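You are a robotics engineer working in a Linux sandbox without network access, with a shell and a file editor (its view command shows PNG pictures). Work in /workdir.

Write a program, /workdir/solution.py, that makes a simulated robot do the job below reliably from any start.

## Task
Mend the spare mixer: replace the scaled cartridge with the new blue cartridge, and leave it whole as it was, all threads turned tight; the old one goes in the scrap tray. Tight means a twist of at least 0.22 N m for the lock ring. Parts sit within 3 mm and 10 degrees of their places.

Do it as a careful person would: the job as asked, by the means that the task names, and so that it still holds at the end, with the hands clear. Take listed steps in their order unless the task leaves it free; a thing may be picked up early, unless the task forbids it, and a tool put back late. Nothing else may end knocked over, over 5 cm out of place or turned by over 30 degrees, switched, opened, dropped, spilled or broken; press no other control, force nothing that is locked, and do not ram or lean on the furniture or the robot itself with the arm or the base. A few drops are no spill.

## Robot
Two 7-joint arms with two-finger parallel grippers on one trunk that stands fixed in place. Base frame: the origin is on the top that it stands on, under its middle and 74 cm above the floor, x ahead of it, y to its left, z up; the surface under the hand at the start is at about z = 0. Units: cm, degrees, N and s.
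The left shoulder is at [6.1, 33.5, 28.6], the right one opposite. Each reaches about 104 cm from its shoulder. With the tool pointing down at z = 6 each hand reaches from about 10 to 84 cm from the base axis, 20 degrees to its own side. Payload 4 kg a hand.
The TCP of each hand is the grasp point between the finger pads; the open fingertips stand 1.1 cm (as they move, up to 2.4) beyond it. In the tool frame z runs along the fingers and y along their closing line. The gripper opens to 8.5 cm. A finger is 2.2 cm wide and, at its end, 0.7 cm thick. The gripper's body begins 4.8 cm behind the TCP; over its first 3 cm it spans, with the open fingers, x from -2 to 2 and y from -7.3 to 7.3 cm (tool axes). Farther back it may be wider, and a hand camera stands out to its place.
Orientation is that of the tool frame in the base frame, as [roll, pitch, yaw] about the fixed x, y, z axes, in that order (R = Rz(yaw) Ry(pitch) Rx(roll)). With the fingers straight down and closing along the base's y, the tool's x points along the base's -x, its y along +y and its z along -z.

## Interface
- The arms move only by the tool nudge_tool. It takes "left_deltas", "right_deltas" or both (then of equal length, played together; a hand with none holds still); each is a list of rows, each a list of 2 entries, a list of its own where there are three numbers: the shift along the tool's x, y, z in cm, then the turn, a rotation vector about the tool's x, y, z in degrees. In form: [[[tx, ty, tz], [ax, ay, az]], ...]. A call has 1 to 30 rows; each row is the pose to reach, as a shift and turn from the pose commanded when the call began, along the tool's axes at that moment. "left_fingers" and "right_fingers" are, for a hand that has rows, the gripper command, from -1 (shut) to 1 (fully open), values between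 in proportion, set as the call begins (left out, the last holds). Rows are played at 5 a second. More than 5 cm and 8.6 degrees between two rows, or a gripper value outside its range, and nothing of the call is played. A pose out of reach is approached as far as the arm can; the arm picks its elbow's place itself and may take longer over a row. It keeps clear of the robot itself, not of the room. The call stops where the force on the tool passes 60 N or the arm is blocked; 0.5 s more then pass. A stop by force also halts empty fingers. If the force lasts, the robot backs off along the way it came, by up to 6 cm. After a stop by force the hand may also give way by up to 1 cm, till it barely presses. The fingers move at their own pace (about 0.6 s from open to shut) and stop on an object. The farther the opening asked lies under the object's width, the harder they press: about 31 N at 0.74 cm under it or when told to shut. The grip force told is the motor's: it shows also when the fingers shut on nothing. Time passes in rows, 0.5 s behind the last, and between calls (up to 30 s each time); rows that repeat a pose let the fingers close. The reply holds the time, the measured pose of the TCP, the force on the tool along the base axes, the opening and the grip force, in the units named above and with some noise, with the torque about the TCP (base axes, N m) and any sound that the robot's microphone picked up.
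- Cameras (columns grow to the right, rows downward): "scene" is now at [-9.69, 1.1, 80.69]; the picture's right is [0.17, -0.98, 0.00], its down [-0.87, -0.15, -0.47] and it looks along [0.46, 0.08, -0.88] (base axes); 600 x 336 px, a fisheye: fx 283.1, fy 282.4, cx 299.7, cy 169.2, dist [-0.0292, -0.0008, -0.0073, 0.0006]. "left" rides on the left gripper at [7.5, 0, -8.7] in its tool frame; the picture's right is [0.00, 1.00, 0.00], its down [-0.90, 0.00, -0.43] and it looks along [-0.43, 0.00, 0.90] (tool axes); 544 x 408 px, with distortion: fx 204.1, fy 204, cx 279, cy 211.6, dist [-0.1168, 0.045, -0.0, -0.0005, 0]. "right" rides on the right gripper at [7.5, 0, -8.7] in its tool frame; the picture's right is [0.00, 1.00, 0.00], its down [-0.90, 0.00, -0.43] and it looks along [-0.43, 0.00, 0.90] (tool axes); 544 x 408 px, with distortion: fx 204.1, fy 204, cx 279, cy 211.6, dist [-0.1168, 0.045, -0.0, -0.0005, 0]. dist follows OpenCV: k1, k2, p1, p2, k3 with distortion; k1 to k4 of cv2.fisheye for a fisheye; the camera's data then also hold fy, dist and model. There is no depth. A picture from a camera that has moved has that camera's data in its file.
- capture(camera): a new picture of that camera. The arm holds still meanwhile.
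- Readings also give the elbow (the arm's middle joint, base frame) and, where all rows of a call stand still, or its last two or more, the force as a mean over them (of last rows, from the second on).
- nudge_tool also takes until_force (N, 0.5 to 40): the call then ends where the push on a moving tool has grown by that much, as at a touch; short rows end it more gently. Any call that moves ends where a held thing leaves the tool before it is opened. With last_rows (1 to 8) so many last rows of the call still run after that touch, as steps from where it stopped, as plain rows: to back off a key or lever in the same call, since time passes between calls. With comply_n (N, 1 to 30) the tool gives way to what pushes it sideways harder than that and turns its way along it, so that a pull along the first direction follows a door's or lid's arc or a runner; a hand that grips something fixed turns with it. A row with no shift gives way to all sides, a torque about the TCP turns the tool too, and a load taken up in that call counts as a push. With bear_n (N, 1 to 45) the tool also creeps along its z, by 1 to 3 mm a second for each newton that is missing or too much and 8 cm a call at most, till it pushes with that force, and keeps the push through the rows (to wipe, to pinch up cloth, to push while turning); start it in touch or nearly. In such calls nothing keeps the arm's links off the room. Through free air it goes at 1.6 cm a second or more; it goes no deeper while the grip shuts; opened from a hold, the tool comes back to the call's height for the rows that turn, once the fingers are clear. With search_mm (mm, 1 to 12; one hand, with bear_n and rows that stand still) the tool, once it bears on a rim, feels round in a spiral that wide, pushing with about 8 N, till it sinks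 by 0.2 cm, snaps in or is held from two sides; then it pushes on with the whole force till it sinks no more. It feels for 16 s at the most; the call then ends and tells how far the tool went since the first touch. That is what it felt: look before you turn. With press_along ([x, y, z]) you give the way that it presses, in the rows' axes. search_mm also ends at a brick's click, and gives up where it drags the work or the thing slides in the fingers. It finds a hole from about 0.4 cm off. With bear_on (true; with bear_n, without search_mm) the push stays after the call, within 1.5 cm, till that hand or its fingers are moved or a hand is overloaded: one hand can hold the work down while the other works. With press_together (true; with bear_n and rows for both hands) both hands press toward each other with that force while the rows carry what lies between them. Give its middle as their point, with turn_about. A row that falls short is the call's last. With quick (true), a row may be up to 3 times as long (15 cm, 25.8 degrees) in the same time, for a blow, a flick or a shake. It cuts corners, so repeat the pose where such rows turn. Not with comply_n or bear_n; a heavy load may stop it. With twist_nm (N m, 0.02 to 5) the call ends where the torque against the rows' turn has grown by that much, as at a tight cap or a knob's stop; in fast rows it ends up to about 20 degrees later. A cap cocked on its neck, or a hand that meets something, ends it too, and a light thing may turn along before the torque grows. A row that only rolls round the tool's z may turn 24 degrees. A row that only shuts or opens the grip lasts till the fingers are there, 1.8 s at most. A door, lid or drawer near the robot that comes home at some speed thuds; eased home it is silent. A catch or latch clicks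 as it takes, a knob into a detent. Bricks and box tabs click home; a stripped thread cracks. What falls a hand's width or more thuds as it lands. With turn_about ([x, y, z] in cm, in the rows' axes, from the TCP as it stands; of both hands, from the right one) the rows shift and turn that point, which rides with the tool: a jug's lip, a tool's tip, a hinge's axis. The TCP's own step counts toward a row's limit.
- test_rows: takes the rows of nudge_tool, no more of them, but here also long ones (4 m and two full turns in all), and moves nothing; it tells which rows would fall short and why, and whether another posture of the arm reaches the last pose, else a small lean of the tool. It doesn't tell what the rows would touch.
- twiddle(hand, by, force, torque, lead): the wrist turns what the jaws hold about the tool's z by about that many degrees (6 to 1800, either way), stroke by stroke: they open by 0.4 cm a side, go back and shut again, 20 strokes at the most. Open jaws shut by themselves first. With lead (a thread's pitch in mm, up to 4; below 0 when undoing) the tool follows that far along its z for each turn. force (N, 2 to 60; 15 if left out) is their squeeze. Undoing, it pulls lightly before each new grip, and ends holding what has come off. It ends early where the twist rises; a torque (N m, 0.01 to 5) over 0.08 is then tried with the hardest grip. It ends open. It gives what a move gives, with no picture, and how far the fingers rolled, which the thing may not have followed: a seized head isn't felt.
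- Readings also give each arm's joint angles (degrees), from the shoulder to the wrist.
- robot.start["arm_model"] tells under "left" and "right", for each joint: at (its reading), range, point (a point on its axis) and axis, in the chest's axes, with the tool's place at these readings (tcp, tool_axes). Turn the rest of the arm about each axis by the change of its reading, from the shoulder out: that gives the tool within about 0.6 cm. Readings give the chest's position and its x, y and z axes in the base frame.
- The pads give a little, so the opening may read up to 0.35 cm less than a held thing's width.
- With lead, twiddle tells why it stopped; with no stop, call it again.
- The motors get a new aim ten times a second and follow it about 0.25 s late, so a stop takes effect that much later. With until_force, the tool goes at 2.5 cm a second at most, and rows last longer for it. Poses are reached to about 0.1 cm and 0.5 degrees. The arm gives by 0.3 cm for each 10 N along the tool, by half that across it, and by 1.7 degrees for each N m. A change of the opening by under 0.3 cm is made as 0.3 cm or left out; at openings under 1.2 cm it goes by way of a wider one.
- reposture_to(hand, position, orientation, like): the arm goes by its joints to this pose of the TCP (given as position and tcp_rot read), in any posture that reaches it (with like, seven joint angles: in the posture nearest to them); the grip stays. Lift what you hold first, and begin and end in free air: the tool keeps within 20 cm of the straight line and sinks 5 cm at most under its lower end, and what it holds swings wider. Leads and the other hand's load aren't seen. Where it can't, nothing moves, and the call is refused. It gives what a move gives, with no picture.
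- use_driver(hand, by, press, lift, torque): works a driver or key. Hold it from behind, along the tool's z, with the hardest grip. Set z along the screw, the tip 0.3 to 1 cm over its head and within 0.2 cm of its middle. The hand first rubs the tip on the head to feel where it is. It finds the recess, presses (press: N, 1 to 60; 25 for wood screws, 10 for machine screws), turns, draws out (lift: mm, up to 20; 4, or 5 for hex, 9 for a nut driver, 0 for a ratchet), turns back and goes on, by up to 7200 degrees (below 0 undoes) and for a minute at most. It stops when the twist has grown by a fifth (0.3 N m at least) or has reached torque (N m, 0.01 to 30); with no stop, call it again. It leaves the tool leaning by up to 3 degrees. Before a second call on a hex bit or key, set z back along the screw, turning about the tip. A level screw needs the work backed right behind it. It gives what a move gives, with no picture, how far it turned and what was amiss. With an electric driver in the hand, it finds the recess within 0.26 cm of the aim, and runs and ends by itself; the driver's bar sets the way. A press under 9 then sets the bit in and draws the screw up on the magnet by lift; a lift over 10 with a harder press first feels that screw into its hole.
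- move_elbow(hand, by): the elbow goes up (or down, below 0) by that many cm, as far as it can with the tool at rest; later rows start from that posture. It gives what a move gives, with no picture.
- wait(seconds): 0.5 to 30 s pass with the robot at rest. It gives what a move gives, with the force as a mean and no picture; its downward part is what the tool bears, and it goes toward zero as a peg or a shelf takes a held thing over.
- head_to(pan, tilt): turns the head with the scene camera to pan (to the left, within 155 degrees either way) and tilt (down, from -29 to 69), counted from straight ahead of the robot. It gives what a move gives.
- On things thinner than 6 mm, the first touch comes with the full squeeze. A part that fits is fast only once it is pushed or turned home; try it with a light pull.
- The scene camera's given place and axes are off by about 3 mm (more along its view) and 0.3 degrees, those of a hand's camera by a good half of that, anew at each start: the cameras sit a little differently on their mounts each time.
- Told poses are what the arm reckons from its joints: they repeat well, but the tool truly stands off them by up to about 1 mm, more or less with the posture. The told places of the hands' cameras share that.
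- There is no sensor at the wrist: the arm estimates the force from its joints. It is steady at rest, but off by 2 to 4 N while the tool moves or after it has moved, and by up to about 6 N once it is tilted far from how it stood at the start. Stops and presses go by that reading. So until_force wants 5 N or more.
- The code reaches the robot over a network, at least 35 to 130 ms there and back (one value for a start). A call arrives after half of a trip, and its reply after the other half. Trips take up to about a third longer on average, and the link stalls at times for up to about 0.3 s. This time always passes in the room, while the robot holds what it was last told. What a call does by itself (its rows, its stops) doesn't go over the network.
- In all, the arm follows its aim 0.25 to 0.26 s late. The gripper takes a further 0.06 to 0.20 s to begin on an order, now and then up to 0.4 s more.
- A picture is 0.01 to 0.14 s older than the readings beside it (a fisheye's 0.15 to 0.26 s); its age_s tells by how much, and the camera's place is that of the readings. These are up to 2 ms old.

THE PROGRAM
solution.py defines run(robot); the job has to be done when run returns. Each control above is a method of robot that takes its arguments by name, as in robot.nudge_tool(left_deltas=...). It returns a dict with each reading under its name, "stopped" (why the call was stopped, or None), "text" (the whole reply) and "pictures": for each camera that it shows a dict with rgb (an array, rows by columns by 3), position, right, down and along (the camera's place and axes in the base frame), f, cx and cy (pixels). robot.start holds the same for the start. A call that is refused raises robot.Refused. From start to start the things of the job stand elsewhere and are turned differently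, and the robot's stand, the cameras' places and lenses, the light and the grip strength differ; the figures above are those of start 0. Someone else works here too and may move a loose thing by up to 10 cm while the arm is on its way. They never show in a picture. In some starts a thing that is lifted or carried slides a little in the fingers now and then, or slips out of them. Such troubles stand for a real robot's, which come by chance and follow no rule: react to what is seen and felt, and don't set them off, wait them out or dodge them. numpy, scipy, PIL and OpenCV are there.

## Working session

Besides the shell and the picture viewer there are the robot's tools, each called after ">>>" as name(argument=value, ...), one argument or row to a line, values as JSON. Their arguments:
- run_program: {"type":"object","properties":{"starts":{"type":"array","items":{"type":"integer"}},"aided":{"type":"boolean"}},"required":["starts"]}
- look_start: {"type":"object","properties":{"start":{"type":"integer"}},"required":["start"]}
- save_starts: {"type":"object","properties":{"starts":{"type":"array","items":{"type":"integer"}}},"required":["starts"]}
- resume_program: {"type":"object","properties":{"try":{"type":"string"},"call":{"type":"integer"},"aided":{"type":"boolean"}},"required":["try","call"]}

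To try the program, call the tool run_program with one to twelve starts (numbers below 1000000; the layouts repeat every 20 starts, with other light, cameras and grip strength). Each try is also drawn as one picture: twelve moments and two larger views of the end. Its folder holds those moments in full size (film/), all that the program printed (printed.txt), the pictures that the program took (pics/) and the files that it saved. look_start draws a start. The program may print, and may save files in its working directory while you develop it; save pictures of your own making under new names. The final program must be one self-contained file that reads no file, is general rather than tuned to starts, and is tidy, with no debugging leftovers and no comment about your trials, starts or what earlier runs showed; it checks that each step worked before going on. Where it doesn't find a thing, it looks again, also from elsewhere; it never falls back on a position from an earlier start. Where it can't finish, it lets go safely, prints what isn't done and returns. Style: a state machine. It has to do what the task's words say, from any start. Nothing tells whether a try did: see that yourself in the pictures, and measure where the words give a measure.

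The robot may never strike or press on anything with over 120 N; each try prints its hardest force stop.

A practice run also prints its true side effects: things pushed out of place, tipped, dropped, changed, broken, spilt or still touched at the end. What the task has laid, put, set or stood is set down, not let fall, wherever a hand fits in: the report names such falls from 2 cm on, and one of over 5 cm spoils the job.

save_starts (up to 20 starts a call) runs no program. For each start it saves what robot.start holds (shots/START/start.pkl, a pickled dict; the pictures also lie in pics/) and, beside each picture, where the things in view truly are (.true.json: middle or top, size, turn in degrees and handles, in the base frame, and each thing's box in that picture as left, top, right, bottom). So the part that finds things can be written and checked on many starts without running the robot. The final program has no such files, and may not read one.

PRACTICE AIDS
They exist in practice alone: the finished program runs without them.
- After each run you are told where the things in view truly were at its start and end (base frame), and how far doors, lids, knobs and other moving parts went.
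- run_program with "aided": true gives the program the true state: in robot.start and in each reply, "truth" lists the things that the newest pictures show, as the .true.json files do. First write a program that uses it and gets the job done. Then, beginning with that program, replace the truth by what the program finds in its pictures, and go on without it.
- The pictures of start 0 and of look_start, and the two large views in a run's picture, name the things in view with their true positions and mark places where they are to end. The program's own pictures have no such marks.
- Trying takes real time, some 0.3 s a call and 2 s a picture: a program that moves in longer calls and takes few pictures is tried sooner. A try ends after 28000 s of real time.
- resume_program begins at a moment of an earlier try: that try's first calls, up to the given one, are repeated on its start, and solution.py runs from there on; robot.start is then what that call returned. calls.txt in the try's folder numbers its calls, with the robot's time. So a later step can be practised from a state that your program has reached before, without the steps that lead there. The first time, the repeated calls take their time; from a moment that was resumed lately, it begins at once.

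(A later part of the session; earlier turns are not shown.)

```bash
cd /workdir/dev; python sr.py 040 14
```

```text
== 040_start1 END 197 240.0 [(
    PUT_@24 INJECT handle [-9.1 -8.1 24.2] -> [19]
   PUT_@77 INJECT dome cover [-0.5 -1.1 23.8]
   INSP@86 ## inspect: the mixer is not where it was
   SURV@102 ## survey: the mixer is not where it was
   SURV@121 ## survey: the mixer is not where it was
   SURV@140 ## survey: the mixer is not where it was
   SURV@165 ## survey: the mixer is not where it was
   SURV@176 ## survey: the mixer is not where it was
   LEAV@192 ## Not done: scaled cartridge, blue cartridge, lock ring, dome cover, handle not in place.
== 040_start7 END 635 1034.3 [
    PUT_@19 INJECT handle [-10.3 -8.9 22.0] -> [18]
    PUT_@66 INJECT dome cover [-2.3 -3.8 23.7] -> [0]
   PUT_@151 INJECT lock ring [ -5.1 -10.6 23.5]
   RETR@163 search lock ring [ 30.0 -17.6 2.4 37.4 36.1 -18.7] TRUE [[30.2, -17.0, 3.2], 28.0, 39]
   RETR@163 drag lock ring [ 34.3 -15.8 9.3 119.9 0.2 0.3 ] believed [ 34.4 -15.1 2.4 37.4 36.1 -18.7] TRUE [[34.0, -14.9, 1.9], 34.0, 0]
   RETR@197 search lock ring [ 33.9 -14.8 0.9 -37.3 3.6 3.2] TRUE [[34.0, -14.9, 1.9], 34.0, 0]
   PUT_@235 INJECT scaled cartridge [ 2. -7.9 25.6]
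   RETR@247 search scaled cartridge [ 39.8 -15.0 2.5 283.3 79.1 -77.1] TRUE [[43.2, -15.1, 2.7], -88.0, 90]
   RETR@247 grab scaled cartridge [ 42.0 -14.9 4.0 180.4 0.2 0. ] [ 2.1 0.0 -1.4] 3.7
   RETR@247 release [ 21.9 4.6 5.6 239.2 70. -1. ]
   RETR@296 search scaled cartridge [ 24.2 8.1 0.8 240.6 -0.1 0.9] TRUE [[24.2, 8.2, 4.4], -7.0, 0]
   RETR@296 grab scaled cartridge [ 24.2 8.1 4.4 -44.1 0.1 -0.2 ] [ 0.0 0. -3.5] 3.4
   RETR@296 !! STOP 328 534.5 [24.1, 8.2, 9.5] the held thing left the tool
   RECO@328 ## recover: the hand falls short
   RECO@332 ## recover: the hand falls short
   RECO@335 !! STOP 338 557.5 [39.9, -25.0, 8.6] the arm was blocked
   RECO@335 ## recover: the arm was blocked
   RECO@338 ## recover: the hand falls short
   RECO@341 ## recover: the hand falls short
    PUT_@360 INJECT blue cartridge [-0.6 26.7 25.0] -> [0]
    PUT_@451 !! STOP 464 744.1 [34.0, -15.1, 13.6] t -> [0]
== 040_start9 END 183 212.3 [(
    PUT_@22 INJECT handle [-10.0 -8.8 24.2] -> [19]
   PUT_@69 INJECT dome cover [-0.5 -0.9 23.7]
   INSP@78 ## inspect: the mixer is not where it was
   SURV@94 ## survey: the mixer is not where it was
   SURV@113 ## survey: the mixer is not where it was
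   SURV@132 ## survey: the mixer is not where it was
   SURV@151 ## survey: the mixer is not where it was
   SURV@162 ## survey: the mixer is not where it was
   LEAV@178 ## Not done: scaled cartridge, blue cartridge, lock ring, dome cover, handle not in place.
== 040_start10 END 175 156.8 [(
   PUT_@25 !! STOP 28 32.0 [30.0, 3.5, 24.3] the held thing left the tool
   RETR@35 search handle [ 18.7 11.7 3.3 288.9 -5.0 -176.6] TRUE [[20.0, 8.4, 2.1], 110.0, 176]
   RETR@35 grab handle [ 18.6 10.6 3.4 79.4 -45.3 -0.2 ] [ 0.7 0.1 -0.7] 3.3
   RETR@35 release [ 18.9 -12.8 5.4 91. 80.1 0.9 ]
   INSP@79 ## inspect: no place to look from is in reach
   RECO@127 ## recover: the hand falls short
   RECO@131 ## recover: the hand falls short
   RECO@135 !! STOP 138 115.8 [19.1, -8.2, 7.0] the arm was blocked (upper arm on something outside)
   RECO@135 !! STOP 139 117.5 [19.2, -8.2, 7.1] the arm was blocked (upper arm on something outside)
   RECO@135 ## recover: the arm was blocked (upper arm on something outside)
   RECO@139 !! STOP 142 121.2 [19.3, -7.8, 6.8] the arm was blocked (upper arm on something outside)
   RECO@139 !! STOP 143 122.1 [19.5, -7.7, 6.8] the arm was blocked (upper arm on something outside)
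   RECO@139 ## recover: the arm was blocked (upper arm on something outside)
   RECO@143 !! STOP 146 125.7 [19.6, -7.6, 6.7] the arm was blocked (upper arm on something outside)
   ... 29 LEAV@171 ## Not done: scaled cartridge, blue cartridge, lock ring, dome cover, handle not in place.
== 040_start12 END 676 938.4 [(
    PUT_@19 INJECT handle [-7.6 -6.7 24.2] -> [19]
    PUT_@67 INJECT dome cover [-5.4 -7.4 23.7] -> [180, 90, 0]
    PUT_@267 INJECT lock ring [-4.7 -6.4 23.6] -> [180, 90, 0]
    PUT_@444 INJECT scaled cartridge [ 2.4 -9.2 25.6 -> [0]
== 040_start13 END 149 151.6 [(
   PUT_@25 INJECT handle [-6.9 -5.9 24.2]
   RETR@37 search handle [ 17.6 -4.0 2.6 27.2 -13.8 179.5] TRUE [[20.9, -2.5, 1.9], -152.0, 166]
   RETR@37 grab handle [ 18.5 -3.1 3.3 236.5 -44.7 0.4 ] [ 0.3 -0.1 -1.3] 3.2
   RETR@37 release [ 21.1 1.1 4.8 239.9 70. -0.1 ]
   INSP@73 ## inspect: no place to look from is in reach
   RECO@121 ## recover: the hand falls short
   RECO@125 ## recover: the hand falls short
   RECO@129 ## recover: the hand falls short
   RECO@133 ## recover: the hand falls short
   RECO@137 ## recover: the hand falls short
   RECO@141 ## recover: the hand falls short
   LEAV@145 ## leave: the hand falls short
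   LEAV@145 ## Not done: scaled cartridge, blue cartridge, lock ring, dome cover, handle not in place.
== 040_start14 END 671 1029.4 [
   PUT_@19 INJECT handle [-5.1 -4.5 24.1]
   RETR@31 search handle [ 24.8 -17.9 3.4 265.9 -4.2 -171.2] TRUE [[24.7, -21.5, 2.1], 88.0, 176]
   RETR@31 grab handle [ 25.1 -18.3 3.6 116.6 -14.9 -0.1 ] [ 0.4 0.1 -0.3] 3.3
   RETR@31 release [ 15.6 -15.2 5.0 209.9 67.1 -0.1 ]
   RETR@79 search handle [ 19.6 -14.7 2.8 280.7 5.6 -90.7] TRUE [[21.6, -17.9, 2.3], 101.0, 90]
   RETR@79 grab handle [ 20.9 -14.9 4.1 280.6 14.6 -0.1 ] [-0.0 -1.2 -1.4 ] 2.2
   RETR@79 ## retrieve: row 15 steps farther than a row can; nothing moved
   RETR@148 search handle [19.1 10.2 1.6 1.0 17.4 5.6] TRUE [[22.8, 10.1, 1.9], -179.0, 19]
    PUT_@184 INJECT dome cover [-3.4 -3.1 23.7] -> [0]
    PUT_@289 INJECT lock ring [ -4.7 -11.9 23.6] -> [0]
   PUT_@346 INJECT scaled cartridge [ 1.3 -5.5 25.6]
   RETR@358 search scaled cartridge [ 34.9 -13.8 2.8 53.9 86.5 77.0] TRUE [[37.9, -15.4, 2.8], -112.0, 90]
   RETR@358 grab scaled cartridge [ 36.9 -14.7 4.3 156.7 0.6 0.3 ] [ 2.2 0.0 -1.4] 3.8
   RETR@358 !! STOP 392 553.4 [18.5, -6.3, 14.1] the held thing left the tool
   INSP@396 ## inspect: the hand falls short
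   RETR@408 search scaled cartridge [ 20.1 -4.5 1.0 225.1 -0.2 -0.1 ] TRUE [[20.2, -4.7, 4.4], -58.0, 0]
   RETR@408 grab scaled cartridge [20.1 -4.4 4.6 14.9 -0.2 -0. ] [ 0.0 -0. -3.6 ] 3.7
   RETR@408 !! STOP 441 626.8 [22.6, -8.0, 11.5] the held thing left the tool
   RETR@451 search scaled cartridge [ 21.3 -5.4 2.9 270.8 81.9 100.8] TRUE [[18.0, -4.7, 2.9], 80.0, 90]
   RETR@451 grab scaled cartridge [ 18.8 -4.9 4.2 -9.4 -15.2 -0. ] [ 2.1 -0.0 -1.9] 3.4
   RETR@451 release [ 30.1 -21.7 6.8 150.1 60.2 0. ]
== 040_start15 END 1094 1500.7 
   PUT_@22 INJECT handle [-4.1 -3.8 24.2]
   RETR@34 search handle [ 30.2 -1.9 3.3 264.1 -5.0 -173.9] TRUE [[30.0, -5.4, 2.1], 86.0, 176]
   RETR@34 grab handle [ 30.5 -2.2 3.6 114.6 -15. -0. ] [ 0.3 0.0 -0.4] 3.3
   RETR@34 release [ 19.9 -1.8 4.9 209.3 67.4 -0.3 ]
   INSP@73 ## inspect: the hand falls short
   INSP@82 ## inspect: the hand falls short
   RETR@94 search handle [ 24.0 -1.5 2.7 285.8 4.9 -89.3] TRUE [[26.4, -4.4, 2.3], 106.0, 90]
   RETR@94 grab handle [ 25.1 -0.8 4.0 285.7 -15.2 -0.2 ] [ 0. -1.2 -1.3] 2.2
   RETR@94 release [ 23.4 24.2 7.1 -30.6 20.2 59.7 ]
   INSP@142 ## inspect: row 6 steps farther than a row can; nothing moved
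   RETR@152 search handle [ 24.1 26.5 2.8 1.5 7.1 -90.6] TRUE [[27.5, 28.1, 2.3], -179.0, 90]
   RETR@152 drag handle [ 28.0 25.6 10.7 300.2 11.8 -0.1 ] believed [ 28.4 24.0 2.8 1.5 7.1 -90.6] TRUE [[28.9, 27.4, 2.3], -178.0, 90]
   RETR@231 search handle [ 25.6 25.7 2.9 2.7 6.2 -94.5] TRUE [[28.9, 27.4, 2.3], -178.0, 90]
   RETR@231 drag handle [ 25.2 24.6 11.7 120.1 -12. -0. ] believed [ 25.6 23.2 2.9 2.7 6.2 -94.5] TRUE [[29.5, 24.8, 1.9], -157.0, 19]
   ... 15 RETR@314 search handle [26.0 23.4 1.7 22.1 17.4 4.4] TRUE [[29.5, 24.8, 1.9], -157.0, 19]
   PUT_@354 INJECT dome cover [-9.8 -9.5 23.8]
   RETR@366 fallen dome cover [ 25.6 -7.75 2.25 275.39 23.76 16.56] 0.013 3.0
   RETR@366 search dome cover [ 25.4 -8.3 1.2 153.0 4.5 2.1] TRUE [[25.3, -8.1, 2.5], -92.0, 0]
    PUT_@456 INJECT lock ring [ 8.8 5.1 23.5] -> [0]
    PUT_@511 INJECT scaled cartridge [ 1.9 -7.9 25.7 -> [0]
   PUT_@599 INJECT lock ring [ 7.7 4.7 23.9]
   RETR@618 search lock ring [ 60.0 13.1 1.8 52.9 -0.8 -175.6] TRUE [[60.1, 13.3, 0.9], 156.0, 180]
   RETR@618 grab lock ring [ 59.8 13.5 2.4 308.2 -14.8 0.3 ] [ 0.2 0. -0.7] 4.8
   RETR@618 release [30.8 33.5 5.3 0.9 70.5 0.8 ]
   RETR@657 search lock ring [ 26.0 32.5 3.6 276.8 85.1 93.5] TRUE [[25.2, 32.6, 3.5], -86.0, 90]
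   RETR@657 grab lock ring [ 25.5 32.5 5. 183.1 -15. 0.2 ] [-0.8 -0. -1.2] 4.8
   RETR@657 release [ 25.3 0.5 9.3 270.2 -15.3 -0.1 ]
   RETR@743 search lock ring [ 27.7 -0.1 3.5 172.1 85.4 -100.0] TRUE [[27.8, -1.0, 3.5], 1.0, 90]
   RETR@743 grab lock ring [ 27.8 -1.7 4.7 92. -29.9 0.3 ] [ 0.7 -0. -1.8] 4.8
   RETR@743 release [29.7 34.5 5.1 30. 60.7 -0.3 ]
   RETR@789 search lock ring [ 25.0 31.7 1.0 106.0 -0.1 8.2] TRUE [[25.2, 31.9, 1.9], -80.0, 0]
    PUT_@968 INJECT dome cover [ -9.8 -16.5 19.5] -> [0]
```

```bash
cd /workdir; ls; ls dev; wc -l dev/sol.py; sed -n 1,400p dev/sol.py
```

```text
dev
pics
runs
shots
solution.py
start0
a1.py
a2.py
cal.pkl
cam.py
ds.py
e1.py
e10.py
e11.py
e12.py
e13.py
e14.py
e15.py
e16.py
e17.py
e2.py
e3.py
e4.py
e5.py
e6.py
e7.py
e8.py
e9.py
ed.py
fall.py
gain.pkl
kin.py
lib.py
m.sh
mod.py
mont.py
prep_drop.py
prep_inject.py
prep_res.py
prep_truth.py
prep_x.py
see.py
sm.py
sol.py
sol_v1.py
sol_v2.py
sol_v3.py
sol_v3pre.py
sr.py
t1.py
t10.py
t11.py
t12.py
t13.py
t14.py
t15.py
t16.pkl
t16.py
t17.py
t18.py
t19.py
t2.py
t20.py
t21.py
t22.py
t23.py
t24.py
t25.py
t3.py
t4.py
t5.py
t6.py
t7.py
t8.py
t9.py
tol.py
v1.py
wrap.py
1488 dev/sol.py
"""Swap the cartridge of a single-lever mixer.

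The left arm does the work, guided by the camera on its hand. After every step it
looks down into the mixer, and the part that it sees on top decides the next state.

Lengths are in cm and angles in degrees. A pose is [x, y, z, yaw, tilt, roll]: a frame
with z up, rolled about x, tilted about y and then turned about the vertical. A part's
frame sits at the foot of its axis, with x along the spout once it is home. The hand's
frame sits at the TCP, with z up the wrist and the camera on the side of -x.
"""
import re
from collections import Counter
from contextlib import suppress
from dataclasses import dataclass
from itertools import count, islice, product
from typing import Callable

import cv2
import numpy as np
from scipy.ndimage import gaussian_filter1d
from scipy.spatial.distance import cdist
from scipy.spatial.transform import Rotation

X, Y, Z, YAW, TILT, ROLL = range(6)


class Trouble(Exception):
    """A step did not work."""


# ---------------------------------------------------------------- geometry

def make_pose(xy=(0, 0), z=0.0, yaw=0.0, tilt=0.0, roll=0.0):
    return np.array([xy[X], xy[Y], z, yaw, tilt, roll], float)


def raised(pose, by):
    return pose + make_pose(z=by)


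def at_height(pose, z):
    return raised(pose, z - pose[Z])


def backed(pose, by):
    """The pose moved along its own z."""
    return np.r_[place(pose, (0, 0, by)), pose[3:]]


def shifted(pose, ahead, left):
    """The pose moved on its level, ahead along its yaw and to the left of that."""
    return np.r_[place(make_pose(pose, *pose[2:4]), (ahead, left, 0)), pose[3:]]


def frame(pose):
    return Rotation.from_euler("ZYX", pose[3:], degrees=True).as_matrix()


def angles_of(axes):
    yaw, tilt, roll = Rotation.from_matrix(axes).as_euler("ZYX", degrees=True)
    return wrap(yaw, YAW_LOW), tilt, roll


def place(pose, points):
    return np.asarray(points, float) @ frame(pose).T + pose[:3]


def wrap(angle, low=-180):
    return (angle - low) % 360 + low


def bearing(vector):
    return np.degrees(np.arctan2(vector[Y], vector[X]))


def apart(a, b):
    return np.hypot(a[X] - b[X], a[Y] - b[Y])


@dataclass
class Box:
    """An upright prism on a rectangle with rounded corners. Its pose lies in its top."""
    pose: np.ndarray
    half: tuple = (0.0, 0.0)
    rounding: float = 0.0
    depth: float = 50.0

    def outside(self, points):
        """How far points lie outside it, seen from above; below zero within."""
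        local = (np.asarray(points)[..., :2] - self.pose[:2]) @ frame(self.pose)[:2, :2]
        over = np.abs(local) - self.half
        within = np.minimum(over.max(-1), 0)
        return np.linalg.norm(np.maximum(over, 0), axis=-1) + within - self.rounding

    def corners(self, margin=0.0):
        rim = arc(self.rounding + margin + 1e-3, 0, count=16)[:, :3]
        rim += np.sign(rim) * [*self.half, 0]
        return place(self.pose, np.vstack([rim, rim - [0, 0, self.depth]]))


# An edge is a row of points with their tangents, run with the inside on its left.

def arc(radius, z, start=0, end=360, count=48):
    turn = np.radians(start + (end - start) * (np.arange(count) + 0.5) / count)
    cos, sin = np.cos(turn), np.sin(turn)
    return np.c_[radius * cos, radius * sin, 0 * turn + z, -sin, cos, 0 * turn]


def line(start, end, count):
    way = np.subtract(end, start)
    points = start + (np.arange(count)[:, None] + 0.5) / count * way
    return np.c_[points, np.tile(way / np.linalg.norm(way), (count, 1))]


def square(half, z):
    side = line((half, -0.7 * half, z), (half, 0.7 * half, z), 6).reshape(-1, 3)
    turns = [make_pose(yaw=yaw) for yaw in (0, 90, 180, 270)]
    return np.vstack([place(turn, side).reshape(-1, 6) for turn in turns])


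# An outline is a row of short strokes as (one end, other end, normal, least, most).
# A stroke shows while the line of sight's share along its normal lies between the last two.

def strokes(points, normals, least, most=2.0):
    count = len(points) - 1
    return np.c_[points[:-1], points[1:], np.broadcast_to(normals, (count, 3)),
                 np.tile((least, most), (count, 1))]


def ridge(start, end, normal, least=-0.5, most=2.0):
    count = int(np.linalg.norm(np.subtract(end, start)) / 0.7) + 2
    return strokes(np.linspace(start, end, count), normal / np.linalg.norm(normal), least, most)


def rim(radius, z, rise, least=-0.5, count=20):
    """A round edge whose normals rise by this angle."""
    points = arc(radius, z, -180 / count, 360 + 180 / count, count + 1)[:, :3]
    normals = arc(np.cos(np.radians(rise)), np.sin(np.radians(rise)), count=count)[:, :3]
    return strokes(points, normals, least)


def flank(low, high):
    """The side of a cone between two circles, each as (radius, z). It shows where sight grazes it."""
    normal = high[1] - low[1], low[0] - high[0]
    ends = zip(*(arc(*circle, count=24)[:, :3] for circle in (low, high, normal)))
    return np.vstack([ridge(*end, -0.11, 0.11) for end in ends])


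# ---------------------------------------------------------------- colours

LIGHT, WARMTH, GREEN = range(3)
WEIGHTS = np.float32([1.0, 3.5, 6.0])       # what a step in each of them counts for


def is_chrome(colour):
    return (np.abs(colour[..., WARMTH]) < 0.06) & (np.abs(colour[..., GREEN]) < 0.02)


def is_brass(colour):
    return (colour[..., WARMTH] > 0.2) & (colour[..., GREEN] > 0.035)


def is_blue(colour):
    return colour[..., WARMTH] < -0.1


def is_red(colour):
    return colour[..., GREEN] < -0.08


def is_wood(colour):
    return colour[..., WARMTH] > 0.13


def is_scale(colour):
    return (np.abs(colour[..., WARMTH] - 0.11) < 0.055) & (colour[..., GREEN] > 0.002)


def white_balance(rgb):
    """Gains that turn the room's prevailing grey into a neutral mid grey."""
    pixels = cv2.blur(rgb.astype(np.float32), (5, 5))[::3, ::3].reshape(-1, 3)
    pixels = pixels[(pixels.min(1) > 35) & (pixels.max(1) < 245)]
    tint = np.log(pixels / pixels[:, 1:2])
    warmth = tint[:, 0] - tint[:, 2]
    grey = warmth < np.percentile(warmth, 60)
    for _ in range(3):
        grey = np.abs(tint - np.median(tint[grey], 0)).max(1) < 0.08
    return 120 / np.median(pixels[grey], 0)


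# How the colour changes across an edge, going outward.
ANY = (0, 0, 0)
WARMER = (0, 1, 0)
LIGHTER = (1, 0, 0)
OFF_CHROME = (-0.4, 0.9, 0)
OFF_BRASS = (0, -0.5, -0.8)
ONTO_BRASS = (0, 0.5, 0.8)


# ---------------------------------------------------------------- the things

@dataclass(frozen=True, eq=False)
class Part:
    name: str
    colour: Callable
    contrast: float         # how strong its edges are in a picture
    area: float             # seen from above
    shape: tuple            # cylinders as (x, bottom, top, radius)
    edges: tuple            # what shows from above when it stands loose
    outline: np.ndarray     # what shows of it from any side
    rests: tuple            # the tilts and rolls in which it may lie after a fall
    pinches: tuple          # where it can be taken then, as (point, closing lines, width)
    width: float            # where it is gripped
    grip: float             # the TCP's height over its foot
    seat: float             # its foot's height when it is home
    entry: float            # how far above the seat it first meets the mixer
    caught: float           # up to this far above the seat it cannot fall off
    probe: tuple            # opening, and the TCP's height with the fingertips on it at home
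    grip_turns: tuple = ()  # the hand's yaw against its own; any, if it is round
    snaps: bool = False     # whether it clicks home
    steady: float = 30.0    # let go at up to this lean, it settles upright

    @property
    def skin(self):
        return self.outline[::2, :3]


ACROSS = arc(1, 0, -7.5, 172.5, 12)[:, :3]
ALONG = np.array([(0, 0, 1.0)])
ANY_TILT = ((0, 0), (35, 0), (90, 0), (145, 0), (180, 0))
CARTRIDGE = dict(
    area=9.6, shape=((0, 0, 3.6, 1.9), (0, 3.6, 4.9, 1.25), (0, 4.9, 6.8, 0.65)),
    edges=((arc(1.71, 3.6, -160, 160, 60), WARMER), (square(0.46, 6.8), ANY)),
    outline=np.vstack([rim(1.75, 0, -45), flank((1.75, 0), (1.75, 3.6)), rim(1.75, 3.6, 45),
                       flank((1.25, 3.7), (1.25, 4.9)), rim(1.25, 4.9, 45, -0.3),
                       flank((0.53, 5.0), (0.53, 6.8)), rim(0.55, 6.8, 45, -0.3, count=8)]),
    rests=((0, 0), (55, 0), (90, 0), (135, 0)),
    pinches=(((0, 0, 2.2), ACROSS, 3.5), ((0, 0, 3.4), ALONG, 6.8)),
    width=0.9, grip=7.4, seat=11.75, entry=3.5, caught=2.0, probe=(0.0, 20.9),
    grip_turns=(0, 90, 180, 270))
OLD = Part("scaled cartridge", is_scale, contrast=0.08, **CARTRIDGE)
BLUE = Part("blue cartridge", is_blue, contrast=0.11, **CARTRIDGE)
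RING = Part(
    "lock ring", is_brass, contrast=0.16, area=18.0, shape=((0, 0, 1.7, 2.45),),
    edges=((arc(2.32, 1.7), (0, -0.3, -0.95)), (arc(1.3, 1.7), (0.7, 0, 0.7))),
    outline=np.vstack([rim(2.15, 0, -90, 0.1), rim(2.38, 0, -45), flank((2.4, 0), (2.4, 1.7)),
                       rim(2.35, 1.7, 45), rim(1.3, 1.7, 90, 0.1), rim(1.3, 1.5, -110, 0.6)]),
    rests=ANY_TILT, pinches=(((0, 0, 0.85), ACROSS, 4.87),),
    width=4.87, grip=2.25, seat=14.1, entry=3.2, caught=2.2, probe=(3.2, 18.1))
DOME = Part(
    "dome cover", is_chrome, contrast=0.16, area=23.0, shape=((0, 0, 2.9, 2.75),),
    edges=((arc(2.6, 2.0), WARMER), (arc(1.28, 2.9), LIGHTER)),
    outline=np.vstack([rim(2.55, 0, -90, 0.1), rim(2.72, 0, -45, 0.0), rim(2.62, 1.9, 75, 0.5),
                       flank((2.45, 2.3), (1.9, 2.8)), rim(1.3, 2.9, 90, 0.1),
                       rim(1.28, 2.85, 90, 0.1), rim(1.28, 2.8, -105, 0.75)]),
    rests=ANY_TILT, pinches=(((0, 0, 1.1), ACROSS, 5.5),),
    width=5.5, grip=2.5, seat=13.85, entry=2.4, caught=1.35, probe=(3.0, 19.05), snaps=True)
HANDLE = Part(
    "handle", is_chrome, contrast=0.14, area=19.0,
    shape=((0, 0, 2.5, 1.7), (2.5, 1.0, 2.3, 1.0), (4.2, 1.4, 2.5, 1.0),
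           (5.9, 1.7, 2.7, 1.0), (7.6, 2.0, 2.9, 1.0)),
    edges=((arc(1.7, 1.85, 35, 325, 40), ANY),
           (np.vstack([line((2.2, -0.76, 1.9), (8.2, -0.76, 2.85), 16),
                       line((8.2, 0.76, 2.85), (2.2, 0.76, 1.9), 16)]), WARMER),
           (line((8.35, -0.5, 2.9), (8.35, 0.5, 2.9), 8), WARMER)),
    outline=np.vstack([
        rim(0.55, 0, -90, 0.3, count=8), rim(1.7, 0, -45), flank((1.7, 0), (1.7, 1.85)),
        rim(1.68, 1.9, 30), flank((1.6, 2.0), (0.7, 2.45)),
        *(ridge((2.0, 0.75 * y, 1.57 + 0.3 * z), (8.4, 0.75 * y, 2.6 + 0.3 * z), (0, y, z))
          for y in (-1, 1) for z in (-1, 1)),
        *(ridge((8.4, -0.75, 2.6 + 0.3 * z), (8.4, 0.75, 2.6 + 0.3 * z), (1, 0, z)) for z in (-1, 1))]),
    rests=((0, 0), (19, 0), (4, 180), (7, 90), (7, -90)),
    pinches=(((0, 0, 1.1), ACROSS[4:9], 3.4), ((0, 0, 1.25), ALONG, 2.5),
             ((3.4, 0, 1.8), ACROSS[6:7], 1.5)),
    width=3.4, grip=2.6, seat=17.05, entry=1.6, caught=1.0, probe=(0.0, 21.63),
    grip_turns=(0, 180), snaps=True, steady=56.0)
STACK = (None, BLUE, RING, DOME, HANDLE)

# The mixer's top from above, and the parts that may then be uppermost.
MIXER_TOPS = (
    (((arc(2.75, 15.95, 25, 335, 60), OFF_CHROME),), (HANDLE,)),
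    (((arc(2.75, 15.95, 25, 335, 60), OFF_CHROME), (arc(1.33, 16.7), LIGHTER)), (DOME,)),
    (((arc(2.35, 15.8), OFF_BRASS), (arc(1.32, 15.8), ONTO_BRASS)), (RING,)),
    (((arc(2.25, 15.2), OFF_BRASS), (arc(1.77, 15.2), ONTO_BRASS)), (OLD, BLUE, None)))
BOARD_TOP, BLOCK_TOP, NECK_TOP, STEM_TOP = 1.0, 5.0, 15.2, 18.6
TRAY_FLOOR, TRAY_RIM = 1.4, 3.5
PITCH, THREAD_TURN = 0.15, 1080
TIGHT = 0.35            # N m, with a margin over what is asked

TRUNK = Box(make_pose(z=13), rounding=5.0, depth=13)
FLIP = np.diag([-1.0, 1.0, -1.0])       # from the hand's frame to the tool's
CAMERA = np.array([-7.5, 0.0, 8.7])
PADS = 1.4              # a part is pinched this far beyond the TCP
TIPS = 2.3              # and the shut fingers end this far beyond it
FINGER_ROW = 235        # below this row of its pictures the hand sees itself
YAW_LOW = -45           # the wrist's whole turn begins here
MID_YAW = 120           # and has about its middle here
STROKE = (15, 255)      # the wrist's yaws between which the ring is turned
PROBES = ((0, 0), (-0.17, 0), (0.17, 0), (0, 0.17), (0, -0.17), (-0.34, 0), (0.34, 0))
PASSING_HEIGHT = 26.0   # here the empty fingers pass over the mixer
SAFE_HEIGHT = 31.0      # here the fingers pass over everything on the bench
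CEILING = 34.0          # up to here the wrist passes under the shelf


# ---------------------------------------------------------------- seeing

@dataclass
class Blob:
    area: float
    middle: np.ndarray
    core: np.ndarray        # the middle of the largest circle within it
    girth: float            # that circle's radius
    box: Box                # the smallest rectangle round it, x along its length


def closed(mask, size):
    return cv2.morphologyEx(np.uint8(mask), cv2.MORPH_CLOSE, np.ones((size, size), np.uint8)) > 0


class View:
    """A picture, held as light, warmth and green, with its camera's geometry."""

    def __init__(self, picture, gain, shift=0.0):
        red, green, blue = cv2.split(picture["rgb"].astype(np.float32) * np.float32(gain))
        total = red + green + blue + 20
        self.colour = cv2.merge([np.log(total / 380), (red - blue) / total,
                                 (green - (red + blue) / 2) / total])
        self.smooth = cv2.GaussianBlur(self.colour, (0, 0), 1.0)
        u, _, vt = np.linalg.svd([picture["right"], picture["down"], picture["along"]])
        self.axes = u @ vt
        self.position = np.add(picture["position"], shift)
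        self.focal = np.array([picture["f"], picture.get("fy", picture["f"])])
        self.centre = np.array([picture["cx"], picture["cy"]])
        self.dist = picture["dist"]
        self.fisheye = "fish" in picture["model"]

    def project(self, points):
        local = (points - self.position) @ self.axes.T
        xy = local[..., :2] / np.maximum(local[..., 2:], 1e-3)
        r2, k = (xy ** 2).sum(-1, keepdims=True), self.dist
        if self.fisheye:
            r = np.sqrt(r2) + 1e-9
            t = np.arctan(r)
            xy = xy * t / r * np.polyval([k[3], k[2], k[1], k[0], 1], t * t)
        else:
            x, y = xy[..., :1], xy[..., 1:]
            skew = [2 * k[2] * x * y + k[3] * (r2 + 2 * x * x),
                    2 * k[3] * x * y + k[2] * (r2 + 2 * y * y)]
            xy = xy * np.polyval([k[4], k[1], k[0], 1], r2) + np.concatenate(skew, -1)
        return xy * self.focal + self.centre

    def read(self, pixels, image=None):
        grid = pixels.astype(np.float32).reshape(len(pixels), -1, 2)
        values = cv2.remap(self.colour if image is None else image, grid, None, cv2.INTER_LINEAR)
        return values.reshape(pixels.shape[:-1] + (-1,))

    def colour_at(self, points):
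        return self.read(self.project(points))

    def covered(self, boxes, margin=0.0):
        """The pixels that these boxes cover."""
        mask = np.zeros(self.colour.shape[:2], np.uint8)
        for box in boxes:
            pixels = self.project(box.corners(margin)).clip(-1e4, 1e4).astype(np.int32)
            cv2.fillConvexPoly(mask, cv2.convexHull(pixels), 1)
        return mask > 0

    def levels(self):
        return np.uint8(np.clip(self.smooth * WEIGHTS * 50 + 128, 0, 255))

    def sharp(self, least=12):
        """The pixels on and between sharp edges."""
        steps = cv2.morphologyEx(self.levels(), cv2.MORPH_GRADIENT, np.ones((5, 5), np.uint8))
        return closed(steps.max(2) > least, 11)

    def stands_out(self):
        """The pixels of small, sharply drawn things."""
        levels = self.levels()
        return self.sharp() & (cv2.absdiff(levels, cv2.medianBlur(levels, 51)).max(2) > 8)

    def edge_maps(self, hidden, contrast):
        """How clearly edges run in each of eight headings, from a loose to a strict match."""
        down, right = np.gradient(cv2.GaussianBlur(self.colour, (0, 0), 0.8) * WEIGHTS, axis=(0, 1))
        slopes = np.array([np.linalg.norm(down * np.cos(heading) - right * np.sin(heading), axis=2)
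                           for heading in np.arange(8, dtype=np.float32) * np.pi / 8])
        top = slopes.max(0) + 1e-6
        known = ~self.covered(hidden, 0.2)
        known[FINGER_ROW:] = known[0] = known[:, 0] = known[:, -1] = False
        edges = np.tanh(top / contrast) * (slopes / top) ** 6 * known
        maps = []
        for reach in (3, 2, 1):
            disc = cv2.getStructuringElement(cv2.MORPH_ELLIPSE, (2 * reach + 1,) * 2)
            near = [cv2.GaussianBlur(cv2.dilate(edge, disc), (0, 0), 0.5 + 0.6 * reach) for edge in edges]
            maps.append((np.array(near) - 0.45) * known)
        return maps

    def blobs(self, mask, z, bridge=0.3, step=0.1, reach=42):
        """The patches of a mask, laid on the level z, the largest first."""
        mask = mask.astype(np.float32)
        if not self.fisheye:
```

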